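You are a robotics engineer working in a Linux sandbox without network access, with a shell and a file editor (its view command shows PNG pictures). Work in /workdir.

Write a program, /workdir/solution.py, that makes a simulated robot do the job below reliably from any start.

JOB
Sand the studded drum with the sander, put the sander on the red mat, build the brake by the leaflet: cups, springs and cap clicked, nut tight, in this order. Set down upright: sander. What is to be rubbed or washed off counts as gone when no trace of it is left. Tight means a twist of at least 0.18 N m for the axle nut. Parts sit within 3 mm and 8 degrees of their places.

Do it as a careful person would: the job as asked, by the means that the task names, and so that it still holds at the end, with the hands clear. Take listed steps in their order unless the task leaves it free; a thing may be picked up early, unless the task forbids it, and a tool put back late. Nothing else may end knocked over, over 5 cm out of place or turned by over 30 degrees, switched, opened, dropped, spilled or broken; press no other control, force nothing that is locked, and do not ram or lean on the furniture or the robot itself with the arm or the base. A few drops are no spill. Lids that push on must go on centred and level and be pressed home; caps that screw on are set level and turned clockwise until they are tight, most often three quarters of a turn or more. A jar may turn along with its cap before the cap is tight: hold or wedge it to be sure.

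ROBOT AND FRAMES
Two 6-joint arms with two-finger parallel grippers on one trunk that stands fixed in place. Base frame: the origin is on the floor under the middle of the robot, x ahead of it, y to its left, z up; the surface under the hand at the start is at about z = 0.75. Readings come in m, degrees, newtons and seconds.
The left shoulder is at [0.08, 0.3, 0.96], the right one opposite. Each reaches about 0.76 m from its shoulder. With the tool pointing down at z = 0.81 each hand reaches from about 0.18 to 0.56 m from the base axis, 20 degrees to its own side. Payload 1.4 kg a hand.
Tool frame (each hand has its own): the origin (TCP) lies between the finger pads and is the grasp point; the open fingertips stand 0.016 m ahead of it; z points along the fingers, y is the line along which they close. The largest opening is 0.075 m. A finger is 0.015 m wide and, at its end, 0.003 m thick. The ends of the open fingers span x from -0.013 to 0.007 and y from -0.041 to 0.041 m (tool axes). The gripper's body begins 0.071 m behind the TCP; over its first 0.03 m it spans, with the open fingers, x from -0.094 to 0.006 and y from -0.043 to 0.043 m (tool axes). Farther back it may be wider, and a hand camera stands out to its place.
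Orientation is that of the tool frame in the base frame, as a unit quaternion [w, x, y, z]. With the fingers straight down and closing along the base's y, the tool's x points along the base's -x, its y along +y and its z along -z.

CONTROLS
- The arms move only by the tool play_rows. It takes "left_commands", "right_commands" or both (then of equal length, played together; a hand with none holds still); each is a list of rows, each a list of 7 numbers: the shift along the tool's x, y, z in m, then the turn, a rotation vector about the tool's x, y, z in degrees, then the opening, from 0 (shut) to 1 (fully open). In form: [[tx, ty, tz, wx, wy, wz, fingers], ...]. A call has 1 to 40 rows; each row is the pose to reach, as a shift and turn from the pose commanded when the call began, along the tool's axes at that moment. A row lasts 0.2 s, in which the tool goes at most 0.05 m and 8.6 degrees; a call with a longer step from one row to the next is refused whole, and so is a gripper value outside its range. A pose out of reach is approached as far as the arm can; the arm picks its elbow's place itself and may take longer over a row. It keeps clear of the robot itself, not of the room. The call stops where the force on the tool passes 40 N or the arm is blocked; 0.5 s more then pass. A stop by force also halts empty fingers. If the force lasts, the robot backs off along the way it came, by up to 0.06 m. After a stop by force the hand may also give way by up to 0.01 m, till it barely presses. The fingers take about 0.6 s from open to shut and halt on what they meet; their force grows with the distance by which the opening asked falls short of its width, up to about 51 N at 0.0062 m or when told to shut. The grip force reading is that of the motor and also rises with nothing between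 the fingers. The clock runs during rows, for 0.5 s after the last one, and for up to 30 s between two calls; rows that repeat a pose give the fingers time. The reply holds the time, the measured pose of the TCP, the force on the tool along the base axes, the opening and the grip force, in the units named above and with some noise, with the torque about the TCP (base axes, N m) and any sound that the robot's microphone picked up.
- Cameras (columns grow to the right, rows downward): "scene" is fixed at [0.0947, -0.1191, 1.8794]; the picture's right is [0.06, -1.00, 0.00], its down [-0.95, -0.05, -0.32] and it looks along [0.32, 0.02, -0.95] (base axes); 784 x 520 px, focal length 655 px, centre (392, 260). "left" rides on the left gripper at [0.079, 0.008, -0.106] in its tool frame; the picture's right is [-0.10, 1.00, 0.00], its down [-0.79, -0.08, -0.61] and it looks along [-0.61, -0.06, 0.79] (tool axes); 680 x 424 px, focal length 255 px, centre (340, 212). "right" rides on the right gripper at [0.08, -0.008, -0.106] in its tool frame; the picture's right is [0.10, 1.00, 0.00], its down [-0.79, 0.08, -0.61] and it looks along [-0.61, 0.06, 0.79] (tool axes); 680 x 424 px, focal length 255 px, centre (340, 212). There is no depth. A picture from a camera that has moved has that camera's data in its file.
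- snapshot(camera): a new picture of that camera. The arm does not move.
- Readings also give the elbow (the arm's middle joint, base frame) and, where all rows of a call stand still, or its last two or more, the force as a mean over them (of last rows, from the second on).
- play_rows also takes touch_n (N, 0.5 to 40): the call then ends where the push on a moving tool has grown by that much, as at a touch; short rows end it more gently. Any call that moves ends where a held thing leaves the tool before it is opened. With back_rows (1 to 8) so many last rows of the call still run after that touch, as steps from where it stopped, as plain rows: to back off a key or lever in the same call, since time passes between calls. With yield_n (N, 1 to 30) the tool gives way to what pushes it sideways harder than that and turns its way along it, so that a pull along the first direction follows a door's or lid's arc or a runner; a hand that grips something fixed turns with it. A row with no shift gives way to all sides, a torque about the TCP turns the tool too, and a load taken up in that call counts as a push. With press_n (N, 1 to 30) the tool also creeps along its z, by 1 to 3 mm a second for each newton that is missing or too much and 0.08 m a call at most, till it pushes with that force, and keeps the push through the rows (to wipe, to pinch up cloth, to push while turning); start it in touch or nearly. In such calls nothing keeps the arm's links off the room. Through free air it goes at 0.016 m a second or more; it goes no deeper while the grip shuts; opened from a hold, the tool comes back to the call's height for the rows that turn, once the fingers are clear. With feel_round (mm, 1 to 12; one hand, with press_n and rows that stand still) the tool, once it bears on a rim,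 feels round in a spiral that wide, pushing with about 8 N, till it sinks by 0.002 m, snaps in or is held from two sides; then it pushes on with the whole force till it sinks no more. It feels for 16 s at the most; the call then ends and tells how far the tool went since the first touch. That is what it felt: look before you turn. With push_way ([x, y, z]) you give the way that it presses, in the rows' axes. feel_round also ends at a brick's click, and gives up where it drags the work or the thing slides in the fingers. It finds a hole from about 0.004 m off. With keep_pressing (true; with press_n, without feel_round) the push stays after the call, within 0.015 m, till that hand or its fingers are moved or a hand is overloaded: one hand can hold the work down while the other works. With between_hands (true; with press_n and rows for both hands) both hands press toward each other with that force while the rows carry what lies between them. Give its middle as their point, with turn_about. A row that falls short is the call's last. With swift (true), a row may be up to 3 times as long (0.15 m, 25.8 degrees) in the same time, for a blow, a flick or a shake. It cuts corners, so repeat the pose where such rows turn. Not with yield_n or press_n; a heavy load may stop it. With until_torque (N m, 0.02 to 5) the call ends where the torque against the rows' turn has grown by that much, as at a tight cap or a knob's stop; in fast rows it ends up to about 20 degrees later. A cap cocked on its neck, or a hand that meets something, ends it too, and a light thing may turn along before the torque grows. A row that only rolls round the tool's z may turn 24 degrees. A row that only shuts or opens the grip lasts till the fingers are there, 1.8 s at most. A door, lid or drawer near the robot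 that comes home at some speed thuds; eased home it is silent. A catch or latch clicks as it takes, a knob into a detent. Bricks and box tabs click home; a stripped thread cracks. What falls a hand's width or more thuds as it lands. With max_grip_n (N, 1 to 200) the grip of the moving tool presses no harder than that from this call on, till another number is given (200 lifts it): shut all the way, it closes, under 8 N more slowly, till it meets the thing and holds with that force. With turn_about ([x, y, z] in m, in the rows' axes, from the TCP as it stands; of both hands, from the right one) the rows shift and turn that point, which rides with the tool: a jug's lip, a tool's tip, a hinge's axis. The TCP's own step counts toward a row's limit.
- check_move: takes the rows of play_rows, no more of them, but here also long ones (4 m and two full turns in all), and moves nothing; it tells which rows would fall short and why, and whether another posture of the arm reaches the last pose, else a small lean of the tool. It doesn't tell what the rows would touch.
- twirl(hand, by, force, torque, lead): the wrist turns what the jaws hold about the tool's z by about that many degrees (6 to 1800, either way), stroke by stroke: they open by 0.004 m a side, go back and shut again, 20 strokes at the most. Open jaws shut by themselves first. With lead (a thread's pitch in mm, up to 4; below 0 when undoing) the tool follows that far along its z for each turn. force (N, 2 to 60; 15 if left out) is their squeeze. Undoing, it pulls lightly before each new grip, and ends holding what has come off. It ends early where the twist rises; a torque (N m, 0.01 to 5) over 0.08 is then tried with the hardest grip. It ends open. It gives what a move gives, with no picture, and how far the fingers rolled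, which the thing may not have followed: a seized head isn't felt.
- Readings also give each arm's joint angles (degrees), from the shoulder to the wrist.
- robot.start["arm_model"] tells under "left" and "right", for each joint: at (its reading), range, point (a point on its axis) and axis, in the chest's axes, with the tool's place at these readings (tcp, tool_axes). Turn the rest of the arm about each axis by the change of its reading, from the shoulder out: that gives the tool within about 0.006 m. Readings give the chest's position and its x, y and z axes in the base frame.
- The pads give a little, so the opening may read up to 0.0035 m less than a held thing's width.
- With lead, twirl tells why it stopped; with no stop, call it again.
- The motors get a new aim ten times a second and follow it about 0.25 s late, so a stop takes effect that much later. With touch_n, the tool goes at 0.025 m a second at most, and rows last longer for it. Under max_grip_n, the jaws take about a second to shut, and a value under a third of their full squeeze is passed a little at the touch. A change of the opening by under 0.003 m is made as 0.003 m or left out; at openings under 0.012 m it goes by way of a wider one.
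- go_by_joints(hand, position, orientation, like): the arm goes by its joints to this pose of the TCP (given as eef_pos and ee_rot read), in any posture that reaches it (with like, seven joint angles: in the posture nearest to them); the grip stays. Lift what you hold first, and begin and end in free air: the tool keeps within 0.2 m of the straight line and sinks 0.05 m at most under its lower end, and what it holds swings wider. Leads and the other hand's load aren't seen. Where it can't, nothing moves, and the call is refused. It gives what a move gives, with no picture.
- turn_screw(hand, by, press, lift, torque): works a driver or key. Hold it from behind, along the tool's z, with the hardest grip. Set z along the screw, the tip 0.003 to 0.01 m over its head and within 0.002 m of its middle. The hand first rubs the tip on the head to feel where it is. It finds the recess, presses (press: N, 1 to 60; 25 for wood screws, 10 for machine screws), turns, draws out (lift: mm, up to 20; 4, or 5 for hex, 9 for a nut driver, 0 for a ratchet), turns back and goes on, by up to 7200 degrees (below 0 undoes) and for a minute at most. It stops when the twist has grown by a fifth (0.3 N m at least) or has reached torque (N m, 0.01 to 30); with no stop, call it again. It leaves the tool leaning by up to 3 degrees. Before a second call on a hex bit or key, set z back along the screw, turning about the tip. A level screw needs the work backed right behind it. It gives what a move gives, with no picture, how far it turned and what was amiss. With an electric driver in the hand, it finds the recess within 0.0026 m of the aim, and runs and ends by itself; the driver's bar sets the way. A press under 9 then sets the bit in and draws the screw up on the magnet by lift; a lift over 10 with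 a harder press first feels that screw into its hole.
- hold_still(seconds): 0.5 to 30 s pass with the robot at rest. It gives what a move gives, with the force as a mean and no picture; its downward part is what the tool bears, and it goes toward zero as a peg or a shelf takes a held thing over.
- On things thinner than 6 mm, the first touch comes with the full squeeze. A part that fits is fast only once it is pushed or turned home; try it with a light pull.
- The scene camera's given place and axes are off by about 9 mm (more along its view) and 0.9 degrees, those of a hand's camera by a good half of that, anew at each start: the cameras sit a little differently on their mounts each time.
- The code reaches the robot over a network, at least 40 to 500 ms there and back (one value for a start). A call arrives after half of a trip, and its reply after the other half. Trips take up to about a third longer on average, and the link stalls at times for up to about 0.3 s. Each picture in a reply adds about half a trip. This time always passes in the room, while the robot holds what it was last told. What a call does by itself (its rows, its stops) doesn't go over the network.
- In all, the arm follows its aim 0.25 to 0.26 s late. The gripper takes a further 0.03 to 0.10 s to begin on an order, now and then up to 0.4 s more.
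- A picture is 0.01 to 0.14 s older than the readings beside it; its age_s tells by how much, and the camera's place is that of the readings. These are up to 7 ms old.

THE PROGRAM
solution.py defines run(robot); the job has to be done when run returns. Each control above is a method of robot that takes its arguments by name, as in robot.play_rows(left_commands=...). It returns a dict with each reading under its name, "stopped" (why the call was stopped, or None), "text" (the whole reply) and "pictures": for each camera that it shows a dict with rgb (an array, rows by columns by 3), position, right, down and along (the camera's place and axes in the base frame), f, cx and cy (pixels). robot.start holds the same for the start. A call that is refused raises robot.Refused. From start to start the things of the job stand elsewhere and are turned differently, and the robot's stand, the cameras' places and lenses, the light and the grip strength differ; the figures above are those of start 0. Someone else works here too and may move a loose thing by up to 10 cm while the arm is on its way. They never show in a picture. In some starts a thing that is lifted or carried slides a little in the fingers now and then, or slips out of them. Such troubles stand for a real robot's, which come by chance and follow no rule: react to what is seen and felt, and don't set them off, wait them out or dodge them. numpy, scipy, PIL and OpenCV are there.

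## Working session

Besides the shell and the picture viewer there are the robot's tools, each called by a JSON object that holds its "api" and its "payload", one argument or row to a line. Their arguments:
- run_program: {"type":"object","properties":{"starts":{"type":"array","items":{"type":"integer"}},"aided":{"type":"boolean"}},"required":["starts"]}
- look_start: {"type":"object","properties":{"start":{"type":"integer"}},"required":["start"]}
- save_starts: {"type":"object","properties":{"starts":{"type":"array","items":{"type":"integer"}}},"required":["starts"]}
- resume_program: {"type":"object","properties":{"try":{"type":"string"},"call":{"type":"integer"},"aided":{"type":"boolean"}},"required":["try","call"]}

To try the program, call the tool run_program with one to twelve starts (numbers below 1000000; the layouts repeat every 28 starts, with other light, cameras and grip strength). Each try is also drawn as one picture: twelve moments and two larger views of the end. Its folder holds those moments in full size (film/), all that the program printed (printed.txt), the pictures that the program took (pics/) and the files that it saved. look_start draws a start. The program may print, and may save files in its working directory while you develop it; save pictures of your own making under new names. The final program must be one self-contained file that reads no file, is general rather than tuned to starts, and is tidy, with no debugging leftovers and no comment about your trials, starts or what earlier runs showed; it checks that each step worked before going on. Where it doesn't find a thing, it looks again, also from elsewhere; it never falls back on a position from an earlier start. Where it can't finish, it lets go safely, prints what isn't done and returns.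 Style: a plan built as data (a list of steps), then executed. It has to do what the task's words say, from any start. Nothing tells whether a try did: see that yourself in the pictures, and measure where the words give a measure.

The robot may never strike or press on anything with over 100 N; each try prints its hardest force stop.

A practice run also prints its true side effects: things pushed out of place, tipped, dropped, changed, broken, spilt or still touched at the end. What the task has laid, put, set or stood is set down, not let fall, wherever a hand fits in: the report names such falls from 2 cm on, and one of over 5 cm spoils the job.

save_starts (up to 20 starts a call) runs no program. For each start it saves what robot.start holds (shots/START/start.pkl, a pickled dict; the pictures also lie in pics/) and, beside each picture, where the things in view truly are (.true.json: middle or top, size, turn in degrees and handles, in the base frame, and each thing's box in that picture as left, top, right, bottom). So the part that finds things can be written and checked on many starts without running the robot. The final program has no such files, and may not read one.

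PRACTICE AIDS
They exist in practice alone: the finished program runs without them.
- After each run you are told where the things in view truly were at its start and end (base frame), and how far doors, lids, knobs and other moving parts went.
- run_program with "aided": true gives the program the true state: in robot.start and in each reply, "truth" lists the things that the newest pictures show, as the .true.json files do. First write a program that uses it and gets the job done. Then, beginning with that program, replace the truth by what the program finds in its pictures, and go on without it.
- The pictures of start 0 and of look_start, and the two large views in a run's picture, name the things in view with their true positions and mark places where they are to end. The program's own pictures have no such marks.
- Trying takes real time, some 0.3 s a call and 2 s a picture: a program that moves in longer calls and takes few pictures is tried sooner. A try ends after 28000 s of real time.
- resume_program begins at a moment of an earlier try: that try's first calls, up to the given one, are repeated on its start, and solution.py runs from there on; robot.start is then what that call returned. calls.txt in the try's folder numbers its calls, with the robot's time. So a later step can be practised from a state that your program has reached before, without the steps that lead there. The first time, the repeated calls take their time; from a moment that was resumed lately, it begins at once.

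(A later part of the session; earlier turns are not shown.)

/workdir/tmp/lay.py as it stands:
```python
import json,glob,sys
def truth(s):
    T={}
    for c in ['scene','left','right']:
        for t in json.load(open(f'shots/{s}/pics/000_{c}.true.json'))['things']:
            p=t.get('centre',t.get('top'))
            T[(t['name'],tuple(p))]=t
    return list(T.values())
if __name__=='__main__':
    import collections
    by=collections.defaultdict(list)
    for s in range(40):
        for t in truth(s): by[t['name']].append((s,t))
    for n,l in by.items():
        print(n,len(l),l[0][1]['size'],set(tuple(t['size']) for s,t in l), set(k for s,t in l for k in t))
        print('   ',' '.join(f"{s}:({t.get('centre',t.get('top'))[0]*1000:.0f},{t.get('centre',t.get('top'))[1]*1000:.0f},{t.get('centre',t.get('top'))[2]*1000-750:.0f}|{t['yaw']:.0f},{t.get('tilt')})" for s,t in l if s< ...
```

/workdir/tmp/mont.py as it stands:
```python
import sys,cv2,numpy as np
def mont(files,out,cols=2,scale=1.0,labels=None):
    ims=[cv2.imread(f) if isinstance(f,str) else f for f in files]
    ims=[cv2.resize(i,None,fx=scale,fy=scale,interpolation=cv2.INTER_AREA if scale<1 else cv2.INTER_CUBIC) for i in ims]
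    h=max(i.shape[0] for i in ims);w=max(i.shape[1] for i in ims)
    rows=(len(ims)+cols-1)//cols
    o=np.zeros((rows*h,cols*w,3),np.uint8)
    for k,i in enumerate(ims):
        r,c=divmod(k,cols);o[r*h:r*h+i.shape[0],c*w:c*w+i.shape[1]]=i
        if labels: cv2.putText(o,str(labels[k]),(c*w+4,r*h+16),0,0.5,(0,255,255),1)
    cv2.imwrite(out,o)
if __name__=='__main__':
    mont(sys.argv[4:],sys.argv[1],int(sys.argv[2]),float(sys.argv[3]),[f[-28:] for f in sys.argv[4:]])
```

```bash
cd /workdir; python3 -c "
import pickle
for s in [0,1,5,22,28]:
    d=pickle.load(open(f'shots/{s}/start.pkl','rb'))
    print(s,d.keys()); print(d['arm_model']['left'],d['chest position'],d['chest axes'],d['left_eef_pos'],d['right_eef_pos'])
    for c in ['left','right','scene']: print({k:v for k,v in d[c].items() if k!='rgb'} if c in d else {k:v for k,v in d['pictures'][c].items() if k!='rgb'})
" | cut -c1-1200
python3 - <<'E'
import sys; sys.path.insert(0,'tmp')
from lay import truth
for s in [0,28,1,29]:
    print(s,[(t['name'][:8],t.get('centre')) for t in truth(s)])
E
```

```text
0 dict_keys(['stopped', 'text', 'clock', 'left_eef_pos', 'left_ee_rot', 'left_ft_force', 'left_wrist_torque', 'left_opening', 'left_grip_force', 'left_joint angles', 'left_elbow', 'right_eef_pos', 'right_ee_rot', 'right_ft_force', 'right_wrist_torque', 'right_opening', 'right_grip_force', 'right_joint angles', 'right_elbow', 'chest position', 'chest axes', 'pictures', 'arm_model'])
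{'at': [0.12, 26.51, 0.0, 93.26, 59.58, 90.58, -0.5], 'range': [[-148.0, 173.0], [-88.0, 118.0], [0.0, 0.0], [2.0, 175.0], [-88.0, 88.0], [2.0, 178.0], [-118.0, 118.0]], 'point': [[0.06, 0.3, -0.0409], [0.08, 0.2999, 0.0], [0.08, 0.2999, 0.0], [0.1978, 0.2997, 0.2362], [0.4403, 0.2992, 0.1667], [0.4806, 0.2991, 0.0932], [0.4416, 0.2995, 0.0574]], 'axis': [[0.0, 0.0, -1.0], [0.0021, 1.0, 0.0], [0.0, 0.0, 0.0], [0.0021, 1.0, 0.0], [0.0021, 1.0, 0.0], [0.9999, -0.0021, 0.0116], [-0.0116, -0.0101, 0.9999]], 'slides': [False, False, False, False, False, False, False], 'tcp': [0.3991, 0.3013, -0.0741], 'tool_axes': [[-0.9999, 0.0109, -0.0115], [0.0107, 0.9999, 0.0103], [0.0116, 0.0101, -0.9999]]} [0.0001, 0.0002, 0.96] [[1.0, 0.0, 0.0], [0.0, 1.0, 0.0], [0.0, 0.0, 1.0]] [0.3989, 0.3014, 0.8859] [0.3978, -0.3028, 0.8846]
{'position': array([0.3194, 0.3087, 0.9909]), 'right': array([0.1076, 0.9942, 0.0117]), 'down': array([ 0.7792, -0.0916,  0.6201]), 'along': array([ 0.6174, -0.0576, -0.7845]), 'f': 255.0, 'cx': 340.0, 'cy': 212.0, 'age_s': 0.024}
{'position': array([ 0.3169, -0.3094,  0.9906]), 'right': array([-0.0952,  0.9953, -0.0115]), 'down': array([0.7842, 0.0821, 0.615 ]), 'along': array([ 0.6132,  0.0495, -0.7884]), 'f': 255.0, 'cx': 340.0, 'cy': 212.0, 'age_s': 0.027}
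{'position': array([ 0.0947, -0.1191,  1.8794]), 'right': array([ 0.0568, -0.9984,  0.    ]), 'down': array([-0.947 , -0.0539, -0.3165]), 'along': array([ 0.316 ,  0.018 , -0.9486]), 'f': 655.4, 'cx': 392.0, 'cy': 260.0, 'age_s': 0.044}
1 dict_keys(['stopped', 'text', 'clock', 'left_eef_pos', 'left_ee_rot', 'left_ft_force', 'left_wrist_torque', 'left_opening', 'left_grip_force', 'left_joint angles', 'left_elbow', 'right_eef_pos', 'right_ee_rot', 'right_ft_force', 'right_wrist_torque', 'right_opening', 'right_grip_force', 'right_joint angles', 'right_elbow', 'chest position', 'chest axes', 'pictures', 'arm_model'])
{'at': [0.22, 26.56, 0.0, 93.27, 59.51, 89.24, -0.41], 'range': [[-148.0, 173.0], [-88.0, 118.0], [0.0, 0.0], [2.0, 175.0], [-88.0, 88.0], [2.0, 178.0], [-118.0, 118.0]], 'point': [[0.06, 0.3, -0.0409], [0.08, 0.2999, 0.0], [0.08, 0.2999, 0.0], [0.1981, 0.2994, 0.2361], [0.4404, 0.2985, 0.1663], [0.4808, 0.2984, 0.0928], [0.4417, 0.2981, 0.057]], 'axis': [[0.0, 0.0, -1.0], [0.0039, 1.0, 0.0], [0.0, 0.0, 0.0], [0.0039, 1.0, 0.0], [0.0039, 1.0, 0.0], [0.9999, -0.0039, 0.0115], [-0.0115, 0.0132, 0.9998]], 'slides': [False, False, False, False, False, False, False], 'tcp': [0.3992, 0.2968, -0.0745], 'tool_axes': [[-0.9999, 0.0111, -0.0116], [0.0112, 0.9999, -0.0131], [0.0115, -0.0132, -0.9998]]} [0.0001, -0.0, 0.96] [[1.0, 0.0, 0.0], [0.0, 1.0, 0.0], [0.0, 0.0, 1.0]] [0.3991, 0.2968, 0.8856] [0.3995, -0.3044, 0.8849]
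{'position': array([0.3191, 0.3079, 0.9898]), 'right': array([ 0.1081,  0.9941, -0.0117]), 'down': array([ 0.7792, -0.0774,  0.622 ]), 'along': array([ 0.6174, -0.0763, -0.783 ]), 'f': 255.0, 'cx': 340.0, 'cy': 212.0, 'age_s': 0.121}
{'position': array([ 0.3189, -0.3117,  0.9901]), 'right': array([-0.0978,  0.9951, -0.014 ]), 'down': array([0.7794, 0.0853, 0.6207]), 'along': array([ 0.6188,  0.0499, -0.7839]), 'f': 255.0, 'cx': 340.0, 'cy': 212.0, 'age_s': 0.133}
{'position': array([ 0.3416, -0.5012,  1.7058]), 'right': array([ 0.9826, -0.1857,  0.    ]), 'down': array([-0.1597, -0.8451, -0.5102]), 'along': array([ 0.0948,  0.5013, -0.86  ]), 'f': 598.3, 'cx': 392.0, 'cy': 260.0, 'age_s': 0.12}
5 dict_keys(['stopped', 'text', 'clock', 'left_eef_pos', 'left_ee_rot', 'left_ft_force', 'left_wrist_torque', 'left_opening', 'left_grip_force', 'left_joint angles', 'left_elbow', 'right_eef_pos', 'right_ee_rot', 'right_ft_force', 'right_wrist_torque', 'right_opening', 'right_grip_force', 'right_joint angles', 'right_elbow', 'chest position', 'chest axes', 'pictures', 'arm_model'])
{'at': [0.25, 26.6, 0.0, 93.37, 59.66, 89.5, -0.38], 'range': [[-148.0, 173.0], [-88.0, 118.0], [0.0, 0.0], [2.0, 175.0], [-88.0, 88.0], [2.0, 178.0], [-118.0, 118.0]], 'point': [[0.06, 0.3, -0.0409], [0.08, 0.2999, 0.0], [0.08, 0.2999, 0.0], [0.1982, 0.2994, 0.2361], [0.4404, 0.2983, 0.1656], [0.4804, 0.2982, 0.0919], [0.4411, 0.298, 0.0563]], 'axis': [[0.0, 0.0, -1.0], [0.0043, 1.0, 0.0], [0.0, 0.0, 0.0], [0.0043, 1.0, 0.0], [0.0043, 1.0, 0.0], [1.0, -0.0043, 0.0065], [-0.0065, 0.0087, 0.9999]], 'slides': [False, False, False, False, False, False, False], 'tcp': [0.398, 0.2974, -0.0749], 'tool_axes': [[-0.9999, 0.011, -0.0066], [0.0111, 0.9999, -0.0086], [0.0065, -0.0087, -0.9999]]} [0.0, 0.0, 0.9603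] [[1.0, 0.0, 0.0], [0.0, 1.0, 0.0], [0.0, 0.0, 1.0]] [0.3981, 0.2975, 0.8851] [0.3984, -0.3036, 0.8848]
{'position': array([0.318 , 0.3082, 0.9897]), 'right': array([ 0.1088,  0.9941, -0.0063]), 'down': array([ 0.7826, -0.0816,  0.6171]), 'along': array([ 0.6129, -0.072 , -0.7868]), 'f': 255.0, 'cx': 340.0, 'cy': 212.0, 'age_s': 0.05}
{'position': array([ 0.3175, -0.311 ,  0.9891]), 'right': array([-0.0997,  0.995 , -0.0093]), 'down': array([0.7828, 0.0842, 0.6166]), 'along': array([ 0.6143,  0.0541, -0.7872]), 'f': 255.0, 'cx': 340.0, 'cy': 212.0, 'age_s': 0.038}
{'position': array([0.2386, 0.0817, 1.9353]), 'right': array([-0.415 , -0.9098,  0.    ]), 'down': array([-0.8732,  0.3982, -0.2811]), 'along': array([ 0.2558, -0.1166, -0.9597]), 'f': 656.7, 'cx': 392.0, 'cy': 260.0, 'age_s': 0.087}
22 dict_keys(['stopped', 'text', 'clock', 'left_eef_pos', 'left_ee_rot', 'left_ft_force', 'left_wrist_torque', 'left_opening', 'left_grip_force', 'left_joint angles', 'left_elbow', 'right_eef_pos', 'right_ee_rot', 'right_ft_force', 'right_wrist_torque', 'right_opening', 'right_grip_force', 'right_joint angles', 'right_elbow', 'chest position', 'chest axes', 'pictures', 'arm_model'])
{'at': [-77.21, 21.31, 0.0, 101.84, 58.11, 90.87, -76.86], 'range': [[-148.0, 173.0], [-88.0, 118.0], [0.0, 0.0], [2.0, 175.0], [-88.0, 88.0], [2.0, 178.0], [-118.0, 118.0]], 'point': [[0.06, 0.3, -0.0409], [0.0645, 0.3195, 0.0], [0.0645, 0.3195, 0.0], [0.0857, 0.4131, 0.246], [0.1384, 0.6451, 0.1622], [0.1467, 0.682, 0.0873], [0.1373, 0.6429, 0.0529]], 'axis': [[0.0, 0.0, -1.0], [-0.9752, 0.2214, 0.0], [0.0, 0.0, 0.0], [-0.9752, 0.2214, 0.0], [-0.9752, 0.2214, 0.0], [0.2213, 0.975, -0.0221], [0.0197, 0.0182, 0.9996]], 'slides': [False, False, False, False, False, False, False], 'tcp': [0.0907, 0.6402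, -0.0772], 'tool_axes': [[-0.9998, -0.0058, 0.0198], [-0.0062, 0.9998, -0.0181], [-0.0197, -0.0182, -0.9996]]} [-0.0001, 0.0001, 0.96] [[1.0, 0.0, 0.0], [0.0, 1.0, 0.0], [0.0, 0.0, 1.0]] [0.0906, 0.6401, 0.8827] [0.3997, -0.2973, 0.8845]
{'position': array([0.0145, 0.6487, 0.9896]), 'right': array([ 0.0909,  0.9956, -0.0203]), 'down': array([ 0.7994, -0.0608,  0.5977]), 'along': array([ 0.5939, -0.0705, -0.8015]), 'f': 255.0, 'cx': 340.0, 'cy': 212.0, 'age_s': 0.08}
{'position': array([ 0.3163, -0.3075,  0.988 ]), 'right': array([-0.1108,  0.9938,  0.0063]), 'down': array([0.7768, 0.0827, 0.6244]), 'along': array([ 0.62  ,  0.0741, -0.7811]), 'f': 255.0, 'cx': 340.0, 'cy': 212.0, 'age_s': 0.098}
{'position': array([ 0.8322, -0.4508,  1.5054]), 'right': array([0.8745, 0.485 , 0.    ]), 'down': array([ 0.289 , -0.521 , -0.8031]), 'along': array([-0.3895,  0.7024, -0.5958]), 'f': 620.1, 'cx': 392.0, 'cy': 260.0, 'age_s': 0.096}
28 dict_keys(['stopped', 'text', 'clock', 'left_eef_pos', 'left_ee_rot', 'left_ft_force', 'left_wrist_torque', 'left_opening', 'left_grip_force', 'left_joint angles', 'left_elbow', 'right_eef_pos', 'right_ee_rot', 'right_ft_force', 'right_wrist_torque', 'right_opening', 'right_grip_force', 'right_joint angles', 'right_elbow', 'chest position', 'chest axes', 'pictures', 'arm_model'])
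{'at': [-0.34, 26.52, 0.0, 93.38, 59.57, 89.44, -0.48], 'range': [[-148.0, 173.0], [-88.0, 118.0], [0.0, 0.0], [2.0, 175.0], [-88.0, 88.0], [2.0, 178.0], [-118.0, 118.0]], 'point': [[0.06, 0.3, -0.0409], [0.08, 0.3001, 0.0], [0.08, 0.3001, 0.0], [0.1979, 0.3008, 0.2362], [0.4402, 0.3022, 0.1662], [0.4804, 0.3025, 0.0925], [0.4412, 0.3019, 0.0569]], 'axis': [[0.0, 0.0, -1.0], [-0.006, 1.0, 0.0], [0.0, 0.0, 0.0], [-0.006, 1.0, 0.0], [-0.006, 1.0, 0.0], [0.9999, 0.006, 0.0094], [-0.0095, 0.0097, 0.9999]], 'slides': [False, False, False, False, False, False, False], 'tcp': [0.3984, 0.3008, -0.0745], 'tool_axes': [[-1.0, 0.0025, -0.0095], [0.0026, 1.0, -0.0097], [0.0095, -0.0097, -0.9999]]} [-0.0001, -0.0, 0.9599] [[1.0, 0.0, 0.0], [0.0, 1.0, 0.0], [0.0, 0.0, 1.0]] [0.3987, 0.3007, 0.8854] [0.3976, -0.2972, 0.8848]
{'position': array([0.3168, 0.3089, 0.9899]), 'right': array([ 0.1014,  0.9948, -0.0079]), 'down': array([ 0.7806, -0.0747,  0.6207]), 'along': array([ 0.6168, -0.0691, -0.7841]), 'f': 255.0, 'cx': 340.0, 'cy': 212.0, 'age_s': 0.047}
{'position': array([ 0.3172, -0.304 ,  0.9905]), 'right': array([-0.093 ,  0.9956,  0.0018]), 'down': array([0.7836, 0.0721, 0.6171]), 'along': array([ 0.6142,  0.0588, -0.7869]), 'f': 255.0, 'cx': 340.0, 'cy': 212.0, 'age_s': 0.017}
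{'position': array([ 0.2147, -0.0553,  1.9224]), 'right': array([-0.2966, -0.955 ,  0.    ]), 'down': array([-0.9352,  0.2904, -0.2028]), 'along': array([ 0.1937, -0.0601, -0.9792]), 'f': 689.3, 'cx': 392.0, 'cy': 260.0, 'age_s': 0.045}
0 [('sander', [0.367, -0.126, 0.768]), ('studded ', [0.523, -0.371, 0.798]), ('red mat', None), ('wheel cy', [0.629, 0.152, 0.763]), ('relined ', [0.464, 0.366, 0.764]), ('wheel be', [0.477, 0.453, 0.756]), ('relined ', [0.465, 0.161, 0.764]), ('wheel be', [0.388, -0.208, 0.756]), ('spacer t', [0.457, 0.276, 0.772]), ('axle was', [0.365, -0.015, 0.763]), ('hold-dow', [0.32, 0.405, 0.756]), ('hold-dow', [0.343, 0.332, 0.756]), ('return s', [0.555, 0.267, 0.754]), ('return s', [0.724, 0.267, 0.754]), ('axle nut', [0.465, -0.121, 0.756]), ('dust cap', [0.601, 0.418, 0.765])]
28 [('sander', [0.367, -0.126, 0.768]), ('studded ', [0.523, -0.371, 0.798]), ('red mat', None), ('wheel cy', [0.629, 0.152, 0.763]), ('relined ', [0.464, 0.366, 0.764]), ('wheel be', [0.477, 0.453, 0.756]), ('relined ', [0.465, 0.161, 0.764]), ('wheel be', [0.388, -0.208, 0.756]), ('spacer t', [0.457, 0.276, 0.772]), ('axle was', [0.365, -0.015, 0.763]), ('hold-dow', [0.32, 0.405, 0.756]), ('hold-dow', [0.343, 0.332, 0.756]), ('return s', [0.555, 0.267, 0.754]), ('return s', [0.724, 0.267, 0.754]), ('axle nut', [0.465, -0.121, 0.756]), ('dust cap', [0.601, 0.418, 0.765])]
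1 [('sander', [0.335, -0.04, 0.768]), ('studded ', [0.565, -0.189, 0.798]), ('red mat', None), ('wheel cy', [0.403, -0.074, 0.763]), ('relined ', [0.43, 0.446, 0.764]), ('wheel be', [0.452, 0.222, 0.756]), ('relined ', [0.435, 0.317, 0.764]), ('wheel be', [0.374, 0.11, 0.756]), ('spacer t', [0.3, 0.31, 0.772]), ('axle was', [0.365, 0.035, 0.763]), ('hold-dow', [0.31, 0.485, 0.756]), ('hold-dow', [0.336, 0.403, 0.756]), ('return s', [0.606, 0.207, 0.754]), ('return s', [0.738, 0.347, 0.754]), ('axle nut', [0.432, -0.012, 0.756]), ('dust cap', [0.599, 0.395, 0.765])]
29 [('sander', [0.335, -0.04, 0.768]), ('studded ', [0.565, -0.189, 0.798]), ('red mat', None), ('wheel cy', [0.403, -0.074, 0.763]), ('relined ', [0.43, 0.446, 0.764]), ('wheel be', [0.452, 0.222, 0.756]), ('relined ', [0.435, 0.317, 0.764]), ('wheel be', [0.374, 0.11, 0.756]), ('spacer t', [0.3, 0.31, 0.772]), ('axle was', [0.365, 0.035, 0.763]), ('hold-dow', [0.31, 0.485, 0.756]), ('hold-dow', [0.336, 0.403, 0.756]), ('return s', [0.606, 0.207, 0.754]), ('return s', [0.738, 0.347, 0.754]), ('axle nut', [0.432, -0.012, 0.756]), ('dust cap', [0.599, 0.395, 0.765])]
```

```bash
cd /workdir; mkdir -p src; cat > src/dev0.py <<'E'
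import numpy as np, time, pickle
from scipy.spatial.transform import Rotation as Rot
import cv2
def quat2R(q): return Rot.from_quat([q[1],q[2],q[3],q[0]]).as_matrix()
def R2quat(R):
    q=Rot.from_matrix(R).as_quat(); return [q[3],q[0],q[1],q[2]]
def rx(a): return Rot.from_euler('x',a,degrees=True).as_matrix()
def ry(a): return Rot.from_euler('y',a,degrees=True).as_matrix()
def rz(a): return Rot.from_euler('z',a,degrees=True).as_matrix()
DOWN=np.diag([-1.,1,-1])
def tool(yaw=0,pitch=0,roll=0): return rz(yaw)@ry(-pitch)@DOWN@rz(roll)
def ik(side,p,R):
    s=1 if side=='left' else -1
    W=np.asarray(p)-0.1664*R[:,2]-0.044*R[:,0]-np.array([0.06,0.3*s,0.96])
    a=np.degrees(np.arctan2(W[1],W[0])); Rl=rz(-a)@R
    z=Rl[:,2]; S=np.degrees(np.arctan2(z[0],z[2]))%360
    M=ry(-S)@Rl
    b=np.degrees(np.arctan2(-M[1,2],M[2,2]))
    N=rx(-b)@M; c=np.degrees(np.arctan2(N[1,0],N[0,0]))
    r=np.hypot(W[0],W[1])-0.02-0.074*np.sin(np.radians(S)); h=W[2]-0.074*np.cos(np.radians(S))
    d=np.hypot(r,h); l1,l2=0.264,0.2523
    cs=(d*d-l1*l1-l2*l2)/(2*l1*l2)
    if abs(cs)>1: return None
    e=np.degrees(np.arccos(cs))
    q2=np.degrees(np.arctan2(r,h)-np.arctan2(l2*np.sin(np.radians(e)),l1+l2*np.cos(np.radians(e))))
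    q3=e+13.78
    return np.array([-s*a,q2,q3,S-q2-q3,90-s*b,-s*c])
E
python3 - <<'E'
import sys; sys.path.insert(0,'src')
from dev0 import *
for s in [0,1,22]:
    d=pickle.load(open(f'shots/{s}/start.pkl','rb'))
    for h in ['left','right']:
        print(ik(h,d[h+'_eef_pos'],quat2R(d[h+'_ee_rot'])).round(1),d[h+'_joint angles'])
for p,R in [([0.68,0.1,0.98],tool(-20,40)),([0.72,0.1,0.95],tool(-15,50)),([0.56,0.05,0.82],tool(-25,20)),([0.56,0.05,0.82],tool(-25,10)),([0.56,0.05,0.82],tool(-25,0,90)),([0.56,0.05,0.92],tool(-25,0,90)),([0.79,0.33,0.76],tool(0,50))]:
    print(p,ik('left',p,R))
E
```

```text
[ 0.1 26.4 93.4 59.5 90.6 -0.5] [0.1, 26.5, 0.0, 93.3, 59.6, 90.6, -0.5]
[-0.2 26.6 93.5 59.6 90.6  0. ] [-0.2, 26.6, 0.0, 93.5, 59.6, 90.6, 0.0]
[ 0.2 26.5 93.3 59.5 89.2 -0.4] [0.2, 26.6, 0.0, 93.3, 59.5, 89.2, -0.4]
[-0.3 26.6 93.3 59.4 90.8 -0.3] [-0.4, 26.6, 0.0, 93.3, 59.3, 90.7, -0.4]
[-77.2  21.3 101.9  58.1  90.9 -76.9] [-77.2, 21.3, 0.0, 101.8, 58.1, 90.9, -76.9]
[ 0.3 26.6 93.5 59.2 89.5 -0.4] [0.3, 26.6, 0.0, 93.4, 59.1, 89.5, -0.4]
[0.68, 0.1, 0.98] None
[0.72, 0.1, 0.95] None
[0.56, 0.05, 0.82] [26.60987173 68.66277864 34.00527517 57.33921492 90.55054458  1.51283114]
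[0.56, 0.05, 0.82] None
[0.56, 0.05, 0.82] None
[0.56, 0.05, 0.92] None
[0.79, 0.33, 0.76] None
```

```bash
cd /workdir; cat > src/dev1.py <<'E'
class Arm:
    def __init__(s,robot,side):
        s.robot=robot; s.side=side; s.last=robot.start
        s.p=np.array(robot.start[side+'_eef_pos']); s.R=quat2R(robot.start[side+'_ee_rot']); s.g=1.0
    def meas(s): return np.array(s.last[s.side+'_eef_pos']),quat2R(s.last[s.side+'_ee_rot'])
    def go(s,p,R=None,g=None,v=0.04,w=8,hold=0,**kw):
        R=s.R if R is None else R; g=s.g if g is None else g
        d=s.R.T@(np.array(p)-s.p); rv=Rot.from_matrix(s.R.T@R).as_rotvec(degrees=True)
        n=max(1,int(np.ceil(max(np.linalg.norm(d)/v,np.linalg.norm(rv)/w))))
        rows=[list(d*k/n)+list(rv*k/n)+[g] for k in range(1,n+1)]
        rows+= [rows[-1]]*hold
        t=time.time()
        r=s.robot.play_rows(**{s.side+'_commands':[[float(x) for x in q] for q in rows]},**kw)
        s.last=r; s.p=np.array(p,float); s.R=R; s.g=g
        pm,Rm=s.meas()
        print(s.side,'go',np.round(p,4),'err',((pm-s.p)*1000).round(1),Rot.from_matrix(Rm@R.T).as_rotvec(degrees=True).round(1),'F',r[s.side+'_ft_force'],r['stopped'],list(r.get('pictures',{})),r['clock'],round(time.time()-t,2))
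        return r
    def snap(s):
        t=time.time()
        r=s.robot.snapshot(camera=s.side); print('snap',time.time()-t); return r
E
cat > tmp/run1.py <<'E'
def run(robot):
    print([a for a in dir(robot) if not a.startswith('_')])
    L=Arm(robot,'left'); Rr=Arm(robot,'right')
    r=L.go([0.4,0.3,1.0],tool(0,10)); print(r['text']); print(r.keys())
    for p,R in [([0.62,0.12,1.05],tool(-20,50)),([0.70,0.12,1.03],tool(-15,55)),([0.72,0.12,0.97],tool(-15,55)),([0.70,0.02,1.0],tool(-20,60)),([0.70,0.0,0.95],tool(-20,60)),([0.55,0.1,1.0],tool(-25,25)),([0.6,0.06,0.98],tool(-25,35))]:
        print(ik('left',p,R))
        if ik('left',p,R) is None: continue
        L.go(p,R); r=L.snap()
    print(r['text'])
    r=robot.snapshot(camera='scene')
E
cat src/dev0.py src/dev1.py tmp/run1.py > solution.py
python3 - <<'E'
import sys; sys.path.insert(0,'src')
from dev0 import *
for p,R in [([0.62,0.12,1.05],tool(-20,50)),([0.70,0.12,1.03],tool(-15,55)),([0.72,0.12,0.97],tool(-15,55)),([0.70,0.02,1.0],tool(-20,60)),([0.70,0.0,0.95],tool(-20,60)),([0.55,0.1,1.0],tool(-25,25)),([0.6,0.06,0.98],tool(-25,35))]:
    print(p,ik('left',p,R))
import glob,json
d=pickle.load(open('shots/0/start.pkl','rb'))['pictures']['scene']
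def ray(c,u,v,z):
    r=c['along']+c['right']*(u-c['cx'])/c['f']+c['down']*(v-c['cy'])/c['f']; return c['position']+r*(z-c['position'][2])/r[2]
print(ray(d,293,122,.75),ray(d,512,142,.75),ray(d,332,202,.79))
E
```

```text
[0.62, 0.12, 1.05] [17.37668776 40.85847219 44.77202889 44.39908314 87.99071646 -1.68692427]
[0.7, 0.12, 1.03] None
[0.72, 0.12, 0.97] None
[0.7, 0.02, 1.0] None
[0.7, 0.0, 0.95] None
[0.55, 0.1, 1.0] None
[0.6, 0.06, 0.98] None
[0.74371193 0.11160586 0.75      ] [ 0.7241176  -0.31555958  0.75      ] [0.56166425 0.01600605 0.79      ]
```

```bash
cd /workdir; cat > tmp/run1.py <<'E'
def run(robot):
    print([a for a in dir(robot) if not a.startswith('_')])
    L=Arm(robot,'left'); Rr=Arm(robot,'right')
    r=Rr.go([0.4,-0.3,1.0],tool(0,10)); print(r['text']); print(r.keys())
    for p,R in POS:
        print(ik('right',p,R))
        if ik('right',p,R) is None: continue
        Rr.go(p,R); r=Rr.snap()
    print(r['text'])
    r=robot.snapshot(camera='scene')
POS=[([0.62,-0.2,1.08],tool(10,55)),([0.72,-0.2,1.03],tool(5,65)),([0.72,-0.2,0.95],tool(5,60)),([0.70,-0.08,0.95],tool(15,60)),([0.70,-0.08,1.05],tool(15,70)),([0.72,-0.02,1.03],tool(20,75)),([0.55,-0.05,0.98],tool(25,35))]
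E
cat src/dev0.py src/dev1.py tmp/run1.py > solution.py
python3 - <<'E'
from solution import *
for p,R in POS:
    print(p,ik('right',p,R))
E
```

```text
[0.62, -0.2, 1.08] [1.01549197e+01 3.04378560e+01 5.81033240e+01 3.64589184e+01
 9.01269027e+01 8.88584118e-02]
[0.72, -0.2, 1.03] [ 9.50754787 49.00238932 46.0316083  20.03405308 94.08447159  1.90820606]
[0.72, -0.2, 0.95] [ 9.42414601 52.58105917 53.93159471 13.56143662 93.83046937  2.21537519]
[0.7, -0.08, 0.95] [19.84326746 55.92785841 47.73813165 16.42283398 94.1931413   2.4259674 ]
[0.7, -0.08, 1.05] [20.01667786 48.23485495 46.92644486 14.90948028 94.71342869  1.71968643]
[0.72, -0.02, 1.03] [23.77440085 59.45863596 35.0598576  10.51263837 93.64561434  0.97820733]
[0.55, -0.05, 0.98] [27.27663394 43.28794682 49.06003155 52.67327586 91.30559298  1.86523224]
```

{"api": "run_program", "payload": {
  "starts": [0]
}}

```text
start 0: the program ran to its end; ended at 16 s after 16 calls; force stops 0; side effects: none; picture: runs/004_start0/film.png
truly, at the start (base frame, m): sander middle [0.367, -0.126, 0.768], turned -90.0 degrees; studded drum middle [0.523, -0.371, 0.798], turned 101.0 degrees; red mat top [0.36, -0.32, 0.755], turned -90.0 degrees; wheel cylinder middle [0.629, 0.152, 0.763], turned 180.0 degrees; relined shoe middle [0.464, 0.366, 0.764], turned 89.0 degrees; wheel bearing middle [0.477, 0.453, 0.756], turned 87.0 degrees; relined shoe middle [0.465, 0.161, 0.764], turned -76.0 degrees; wheel bearing middle [0.388, -0.208, 0.756], turned 142.0 degrees; spacer tube middle [0.457, 0.276, 0.772], turned 149.0 degrees; axle washer middle [0.365, -0.015, 0.763], turned -90.0 degrees; hold-down cup middle [0.32, 0.405, 0.756], turned -104.0 degrees; hold-down cup middle [0.343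, 0.332, 0.756], turned -99.0 degrees; return spring middle [0.555, 0.267, 0.754], turned -125.0 degrees; return spring middle [0.724, 0.267, 0.754], turned -31.0 degrees; axle nut middle [0.465, -0.121, 0.756], turned -44.0 degrees; dust cap middle [0.601, 0.418, 0.765], turned -26.0 degrees
truly, at the end (base frame, m): sander middle [0.367, -0.126, 0.768], turned -90.0 degrees; studded drum middle [0.523, -0.371, 0.798], turned 101.0 degrees; wheel cylinder middle [0.629, 0.152, 0.763], turned 180.0 degrees; relined shoe middle [0.464, 0.366, 0.764], turned 89.0 degrees; wheel bearing middle [0.477, 0.453, 0.756], turned 87.0 degrees; relined shoe middle [0.465, 0.161, 0.764], turned -76.0 degrees; spacer tube middle [0.457, 0.276, 0.772], turned 149.0 degrees; axle washer middle [0.365, -0.015, 0.763], turned -90.0 degrees; hold-down cup middle [0.32, 0.405, 0.756], turned -104.0 degrees; hold-down cup middle [0.343, 0.332, 0.756], turned -99.0 degrees; return spring middle [0.555, 0.267, 0.754], turned -125.0 degrees; return spring middle [0.724, 0.267, 0.754], turned -31.0 degrees; axle nut middle [0.465, -0.121, 0.756], turned -44.0 degrees; dust cap middle [0.601, 0.418, 0.765], turned -26.0 degrees; brake leaflet middle [0.804, -0.104, 0.883], turned -94.0 degrees
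_wrist_torque: [0.04, 0.01, 0.01]
left_opening: 0.075
left_grip_force: 0.0
left_joint angles: [0.1, 26.5, 0.0, 93.3, 59.6, 90.6, -0.5]
left_elbow: [0.1981, 0.3, 1.1959]
right_eef_pos: [0.3997, -0.3009, 0.993]
right_ee_rot: [0.079, 0.0, 0.997, -0.002]
right_ft_force: [2.8, -0.3, 1.0]
right_wrist_torque: [-0.03, 0.01, 0.01]
right_opening: 0.075
right_grip_force: 0.0
right_joint angles: [0.0, 16.3, 0.0, 82.0, 72.6, 90.3, 0.0]
right_elbow: [0.1541, -0.2998, 1.2128]
right joints allow a turn about the tool's z of: [120.0, -120.0]
chest position: [0.0001, 0.0002, 0.96]
chest axes: [[1.0, 0.0, 0.0], [0.0, 1.0, 0.0], [0.0, 0.0, 1.0]]
dict_keys(['stopped', 'text', 'clock', 'left_eef_pos', 'left_ee_rot', 'left_ft_force', 'left_wrist_torque', 'left_opening', 'left_grip_force', 'left_joint angles', 'left_elbow', 'right_eef_pos', 'right_ee_rot', 'right_ft_force', 'right_wrist_torque', 'right_opening', 'right_grip_force', 'right_joint angles', 'right_elbow', "right joints allow a turn about the tool's z of", 'chest position', 'chest axes', 'pictures'])
[1.01549197e+01 3.04378560e+01 5.81033240e+01 3.64589184e+01
 9.01269027e+01 8.88584118e-02]
right go [ 0.62 -0.2   1.08] err [-4.8 -1.1  0.8] [ 0.3  0.8 -0.3] F [-6.0, -1.0, -3.1] None [] 3.6 1.06
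snap 0.5600850582122803
[ 9.50754787 49.00238932 46.0316083  20.03405308 94.08447159  1.90820606]
right go [ 0.72 -0.2   1.03] err [-4.   5.6  2.5] [-0.2  0.3  0.9] F [2.1, -0.2, 0.3] None [] 5.3 0.71
snap 0.5531430244445801
[ 9.42414601 52.58105917 53.93159471 13.56143662 93.83046937  2.21537519]
right go [ 0.72 -0.2   0.95] err [-0.3  3.  11.4] [-0.2 -0.9  0.5] F [0.5, 0.5, 1.4] None [] 7.1 0.68
snap 0.42151498794555664
[19.84326746 55.92785841 47.73813165 16.42283398 94.1931413   2.4259674 ]
right go [ 0.7  -0.08  0.95] err [-1.  -1.6  6.4] [ 0.2 -0.9  0.3] F [-6.5, -3.6, -1.5] None [] 9.0 0.75
snap 0.5006306171417236
[20.01667786 48.23485495 46.92644486 14.90948028 94.71342869  1.71968643]
right go [ 0.7  -0.08  1.05] err [  2.4  -1.3 -15.5] [-0.1  1.4  0.1] F [7.3, 2.1, 0.3] None [] 10.7 0.69
snap 0.5880134105682373
[23.77440085 59.45863596 35.0598576  10.51263837 93.64561434  0.97820733]
right go [ 0.72 -0.02  1.03] err [-2.  -3.8  4. ] [ 0.1  0.8 -0.5] F [-6.0, -3.6, -1.5] None [] 12.3 0.57
snap 0.5440866947174072
[27.27663394 43.28794682 49.06003155 52.67327586 91.30559298  1.86523224]
right go [ 0.55 -0.05  0.98] err [  2.4  -2.5 -12.8] [-1.   0.6 -0.1] F [3.4, 1.8, 1.3] None [] 14.6 0.93
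snap 0.5073649883270264
taken
```

```bash
cd /workdir; ls -R runs/004_start0; cat runs/004_start0/calls.txt | cut -c1-200; head -5 runs/004_start0/printed.txt; python3 tmp/mont.py tmp/m1.png 2 1.4 $(ls runs/004_start0/pics/*right.png | tail -7 | head -6)
```

```text
runs/004_start0:
calls.txt
film
film.png
pics
printed.txt
solution.py

runs/004_start0/film:
00_0s.png
01_0s.png
02_5s.png
03_5s.png
04_5s.png
05_11s.png
06_11s.png
07_15s.png
08_15s.png
09_15s.png
10_16s.png
11_16s.png

runs/004_start0/pics:
000_left.json
000_left.png
000_right.json
000_right.png
000_scene.json
000_scene.png
003_right.json
003_right.png
006_right.json
006_right.png
008_right.json
008_right.png
010_right.json
010_right.png
013_right.json
013_right.png
015_right.json
015_right.png
017_right.json
017_right.png
018_scene.json
018_scene.png
1 1.4 s play_rows
2 3.6 s play_rows
3 3.8 s snapshot
4 5.3 s play_rows
5 5.6 s snapshot
6 7.1 s play_rows
7 7.3 s snapshot
8 9.0 s play_rows
9 9.3 s snapshot
10 10.7 s play_rows
11 11.0 s snapshot
12 12.3 s play_rows
13 12.6 s snapshot
14 14.6 s play_rows
15 14.9 s snapshot
16 15.3 s snapshot
['Refused', 'start']
right go [ 0.4 -0.3  1. ] err [-0.3 -0.9 -7. ] [-0.2  0.9 -0. ] F [2.8, -0.3, 1.0] None [] 1.4 0.66
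clock: 1.4
left_eef_pos: [0.3989, 0.3014, 0.8859]
left_ee_rot: [0.006, 0.005, 1.0, 0.005]
```

View /workdir/tmp/m1.png

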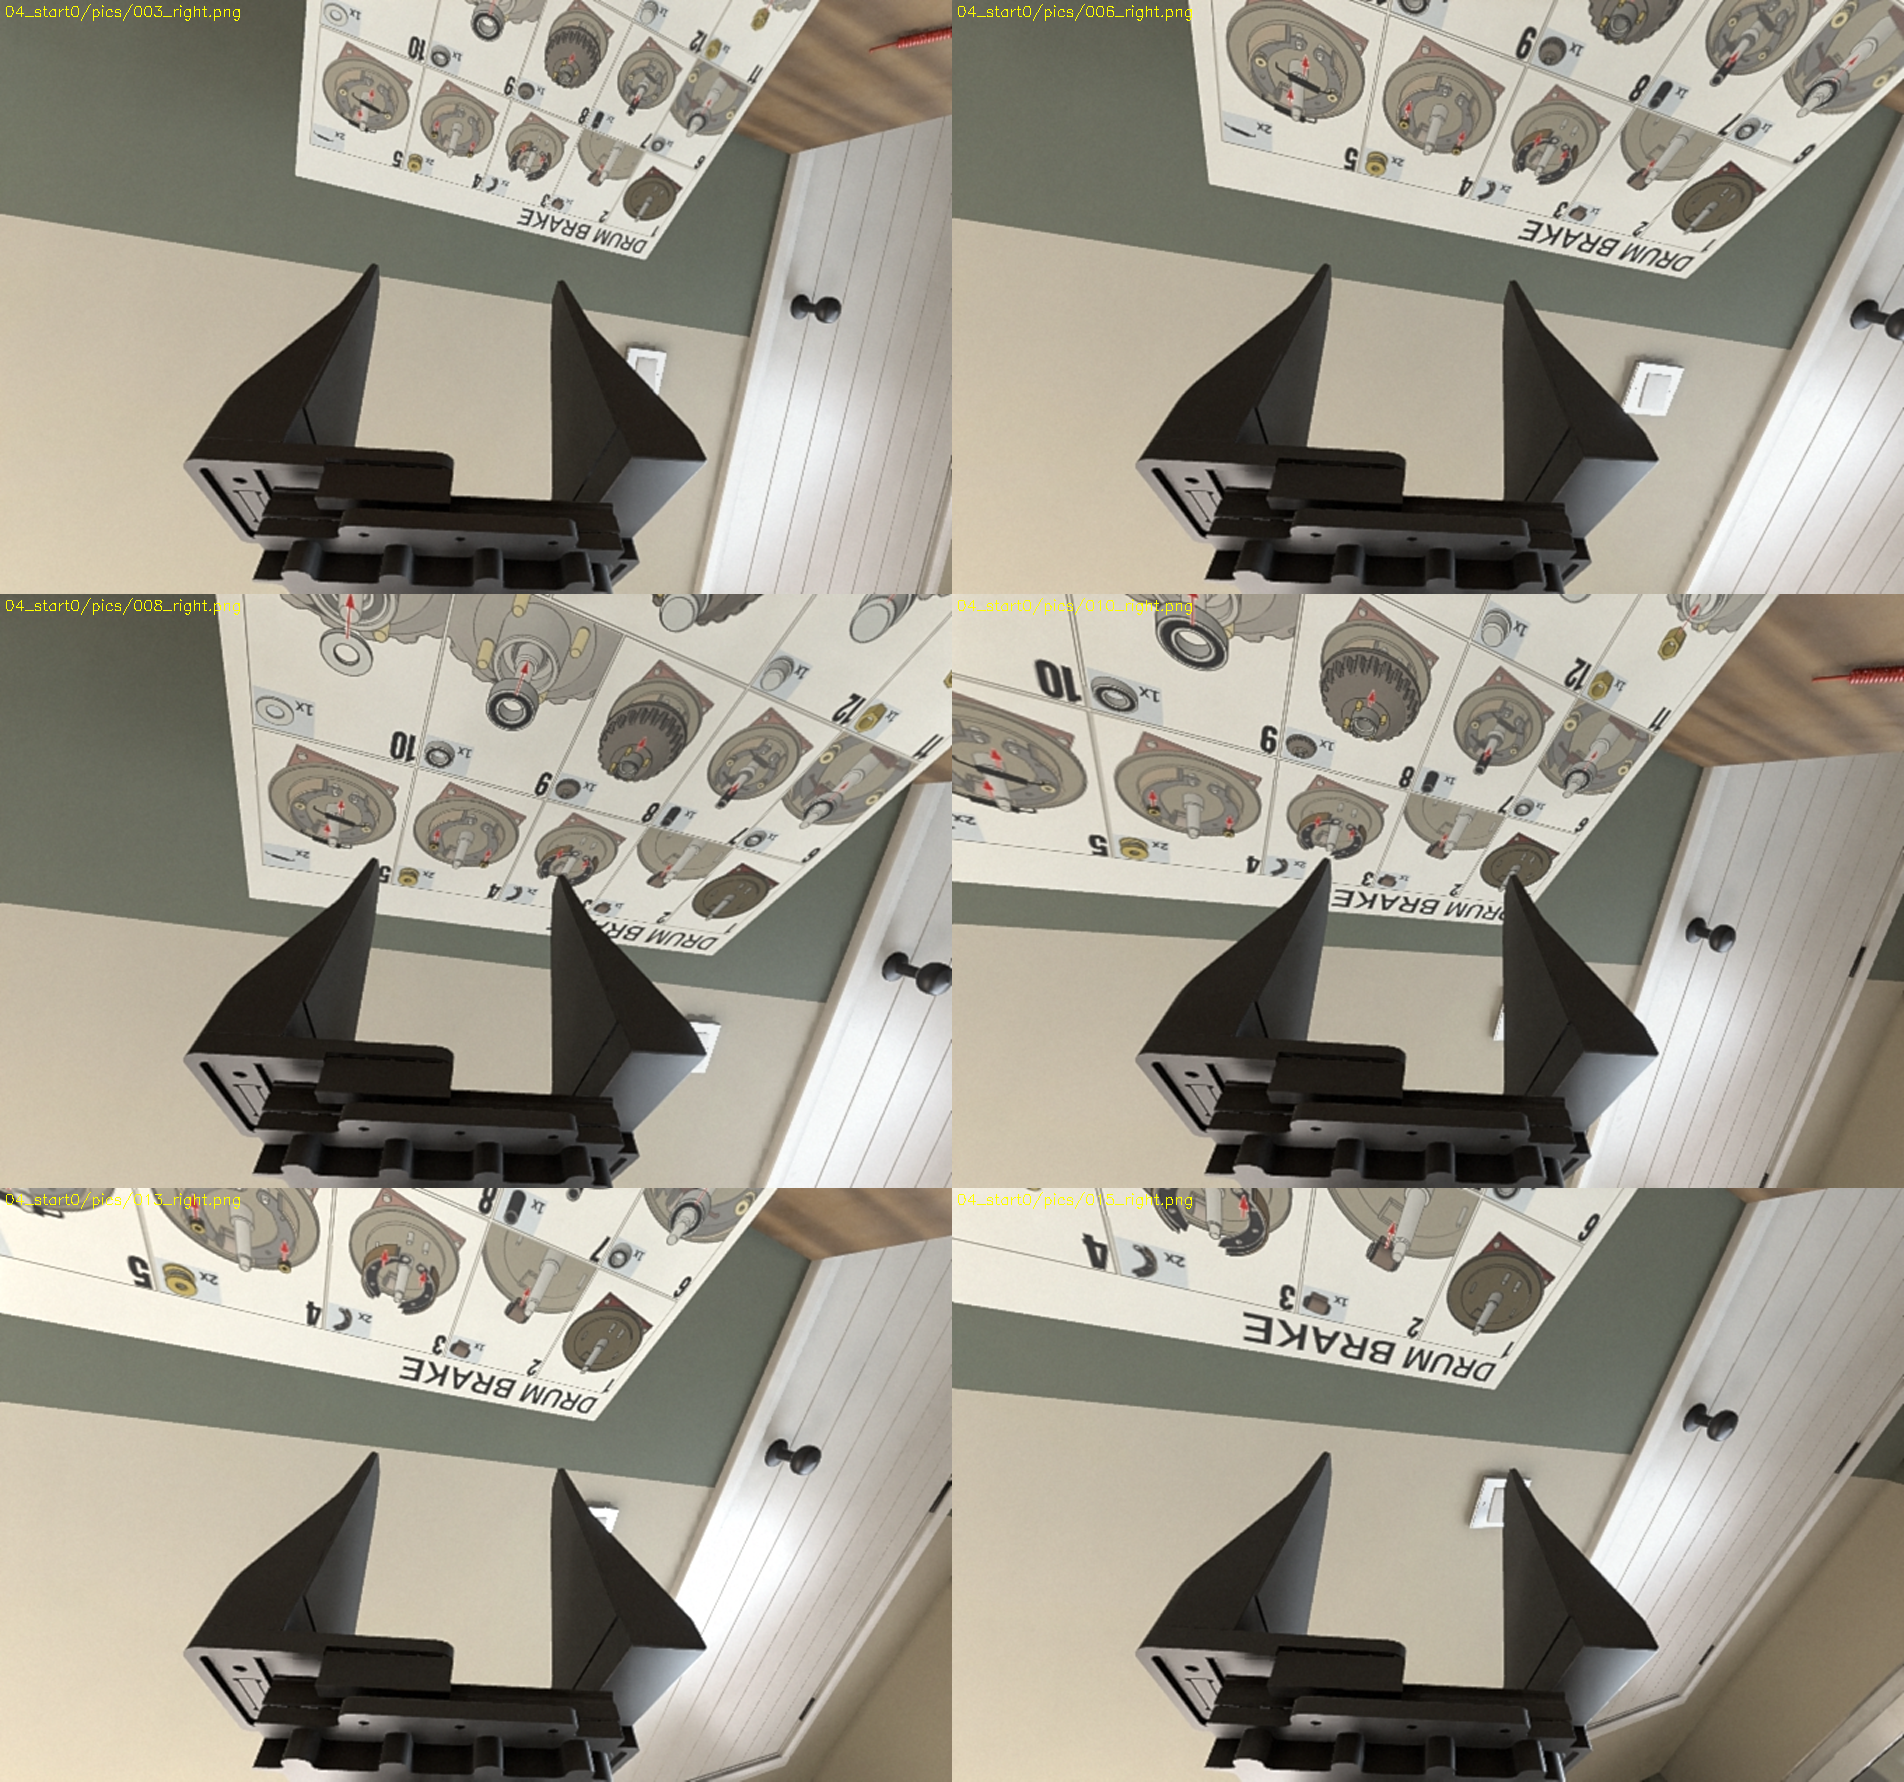

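```bash
cd /workdir; cat > tmp/rect.py <<'E'
import cv2,json,numpy as np,sys
def cam(f):
    c=json.load(open(f.replace('.png','.json'))); c={k:np.array(v) for k,v in c.items()}; c['bgr']=cv2.imread(f); return c
def proj(c,P):
    d=P-c['position']; z=d@c['along']; return np.stack([c['cx']+c['f']*(d@c['right'])/z,c['cy']+c['f']*(d@c['down'])/z],-1)
def rect(c,o,u,v,w,h,res):
    X,Y=np.meshgrid((np.arange(int(w/res))*res-w/2),(np.arange(int(h/res))*res-h/2))
    P=np.array(o)+X[...,None]*u+Y[...,None]*v
    m=proj(c,P).astype(np.float32)
    return cv2.remap(c['bgr'],m[...,0],m[...,1],cv2.INTER_CUBIC)
E
python3 - <<'E'
import sys; sys.path.insert(0,'tmp')
from rect import *
from mont import mont
a=np.radians(-94); u=np.array([np.cos(a),np.sin(a),0]); n=np.array([-u[1],u[0],0]); t=np.radians(28)
v=-(n*np.sin(t)+np.array([0,0,np.cos(t)]))
ims=[rect(cam(f'runs/004_start0/pics/{k:03d}_right.png'),[0.804,-0.104,0.883],u,v,0.48,0.34,0.0005) for k in [8,10,13,17]]
mont(ims,'tmp/m1.png',2,1)
E
```

```text
(no output)
```

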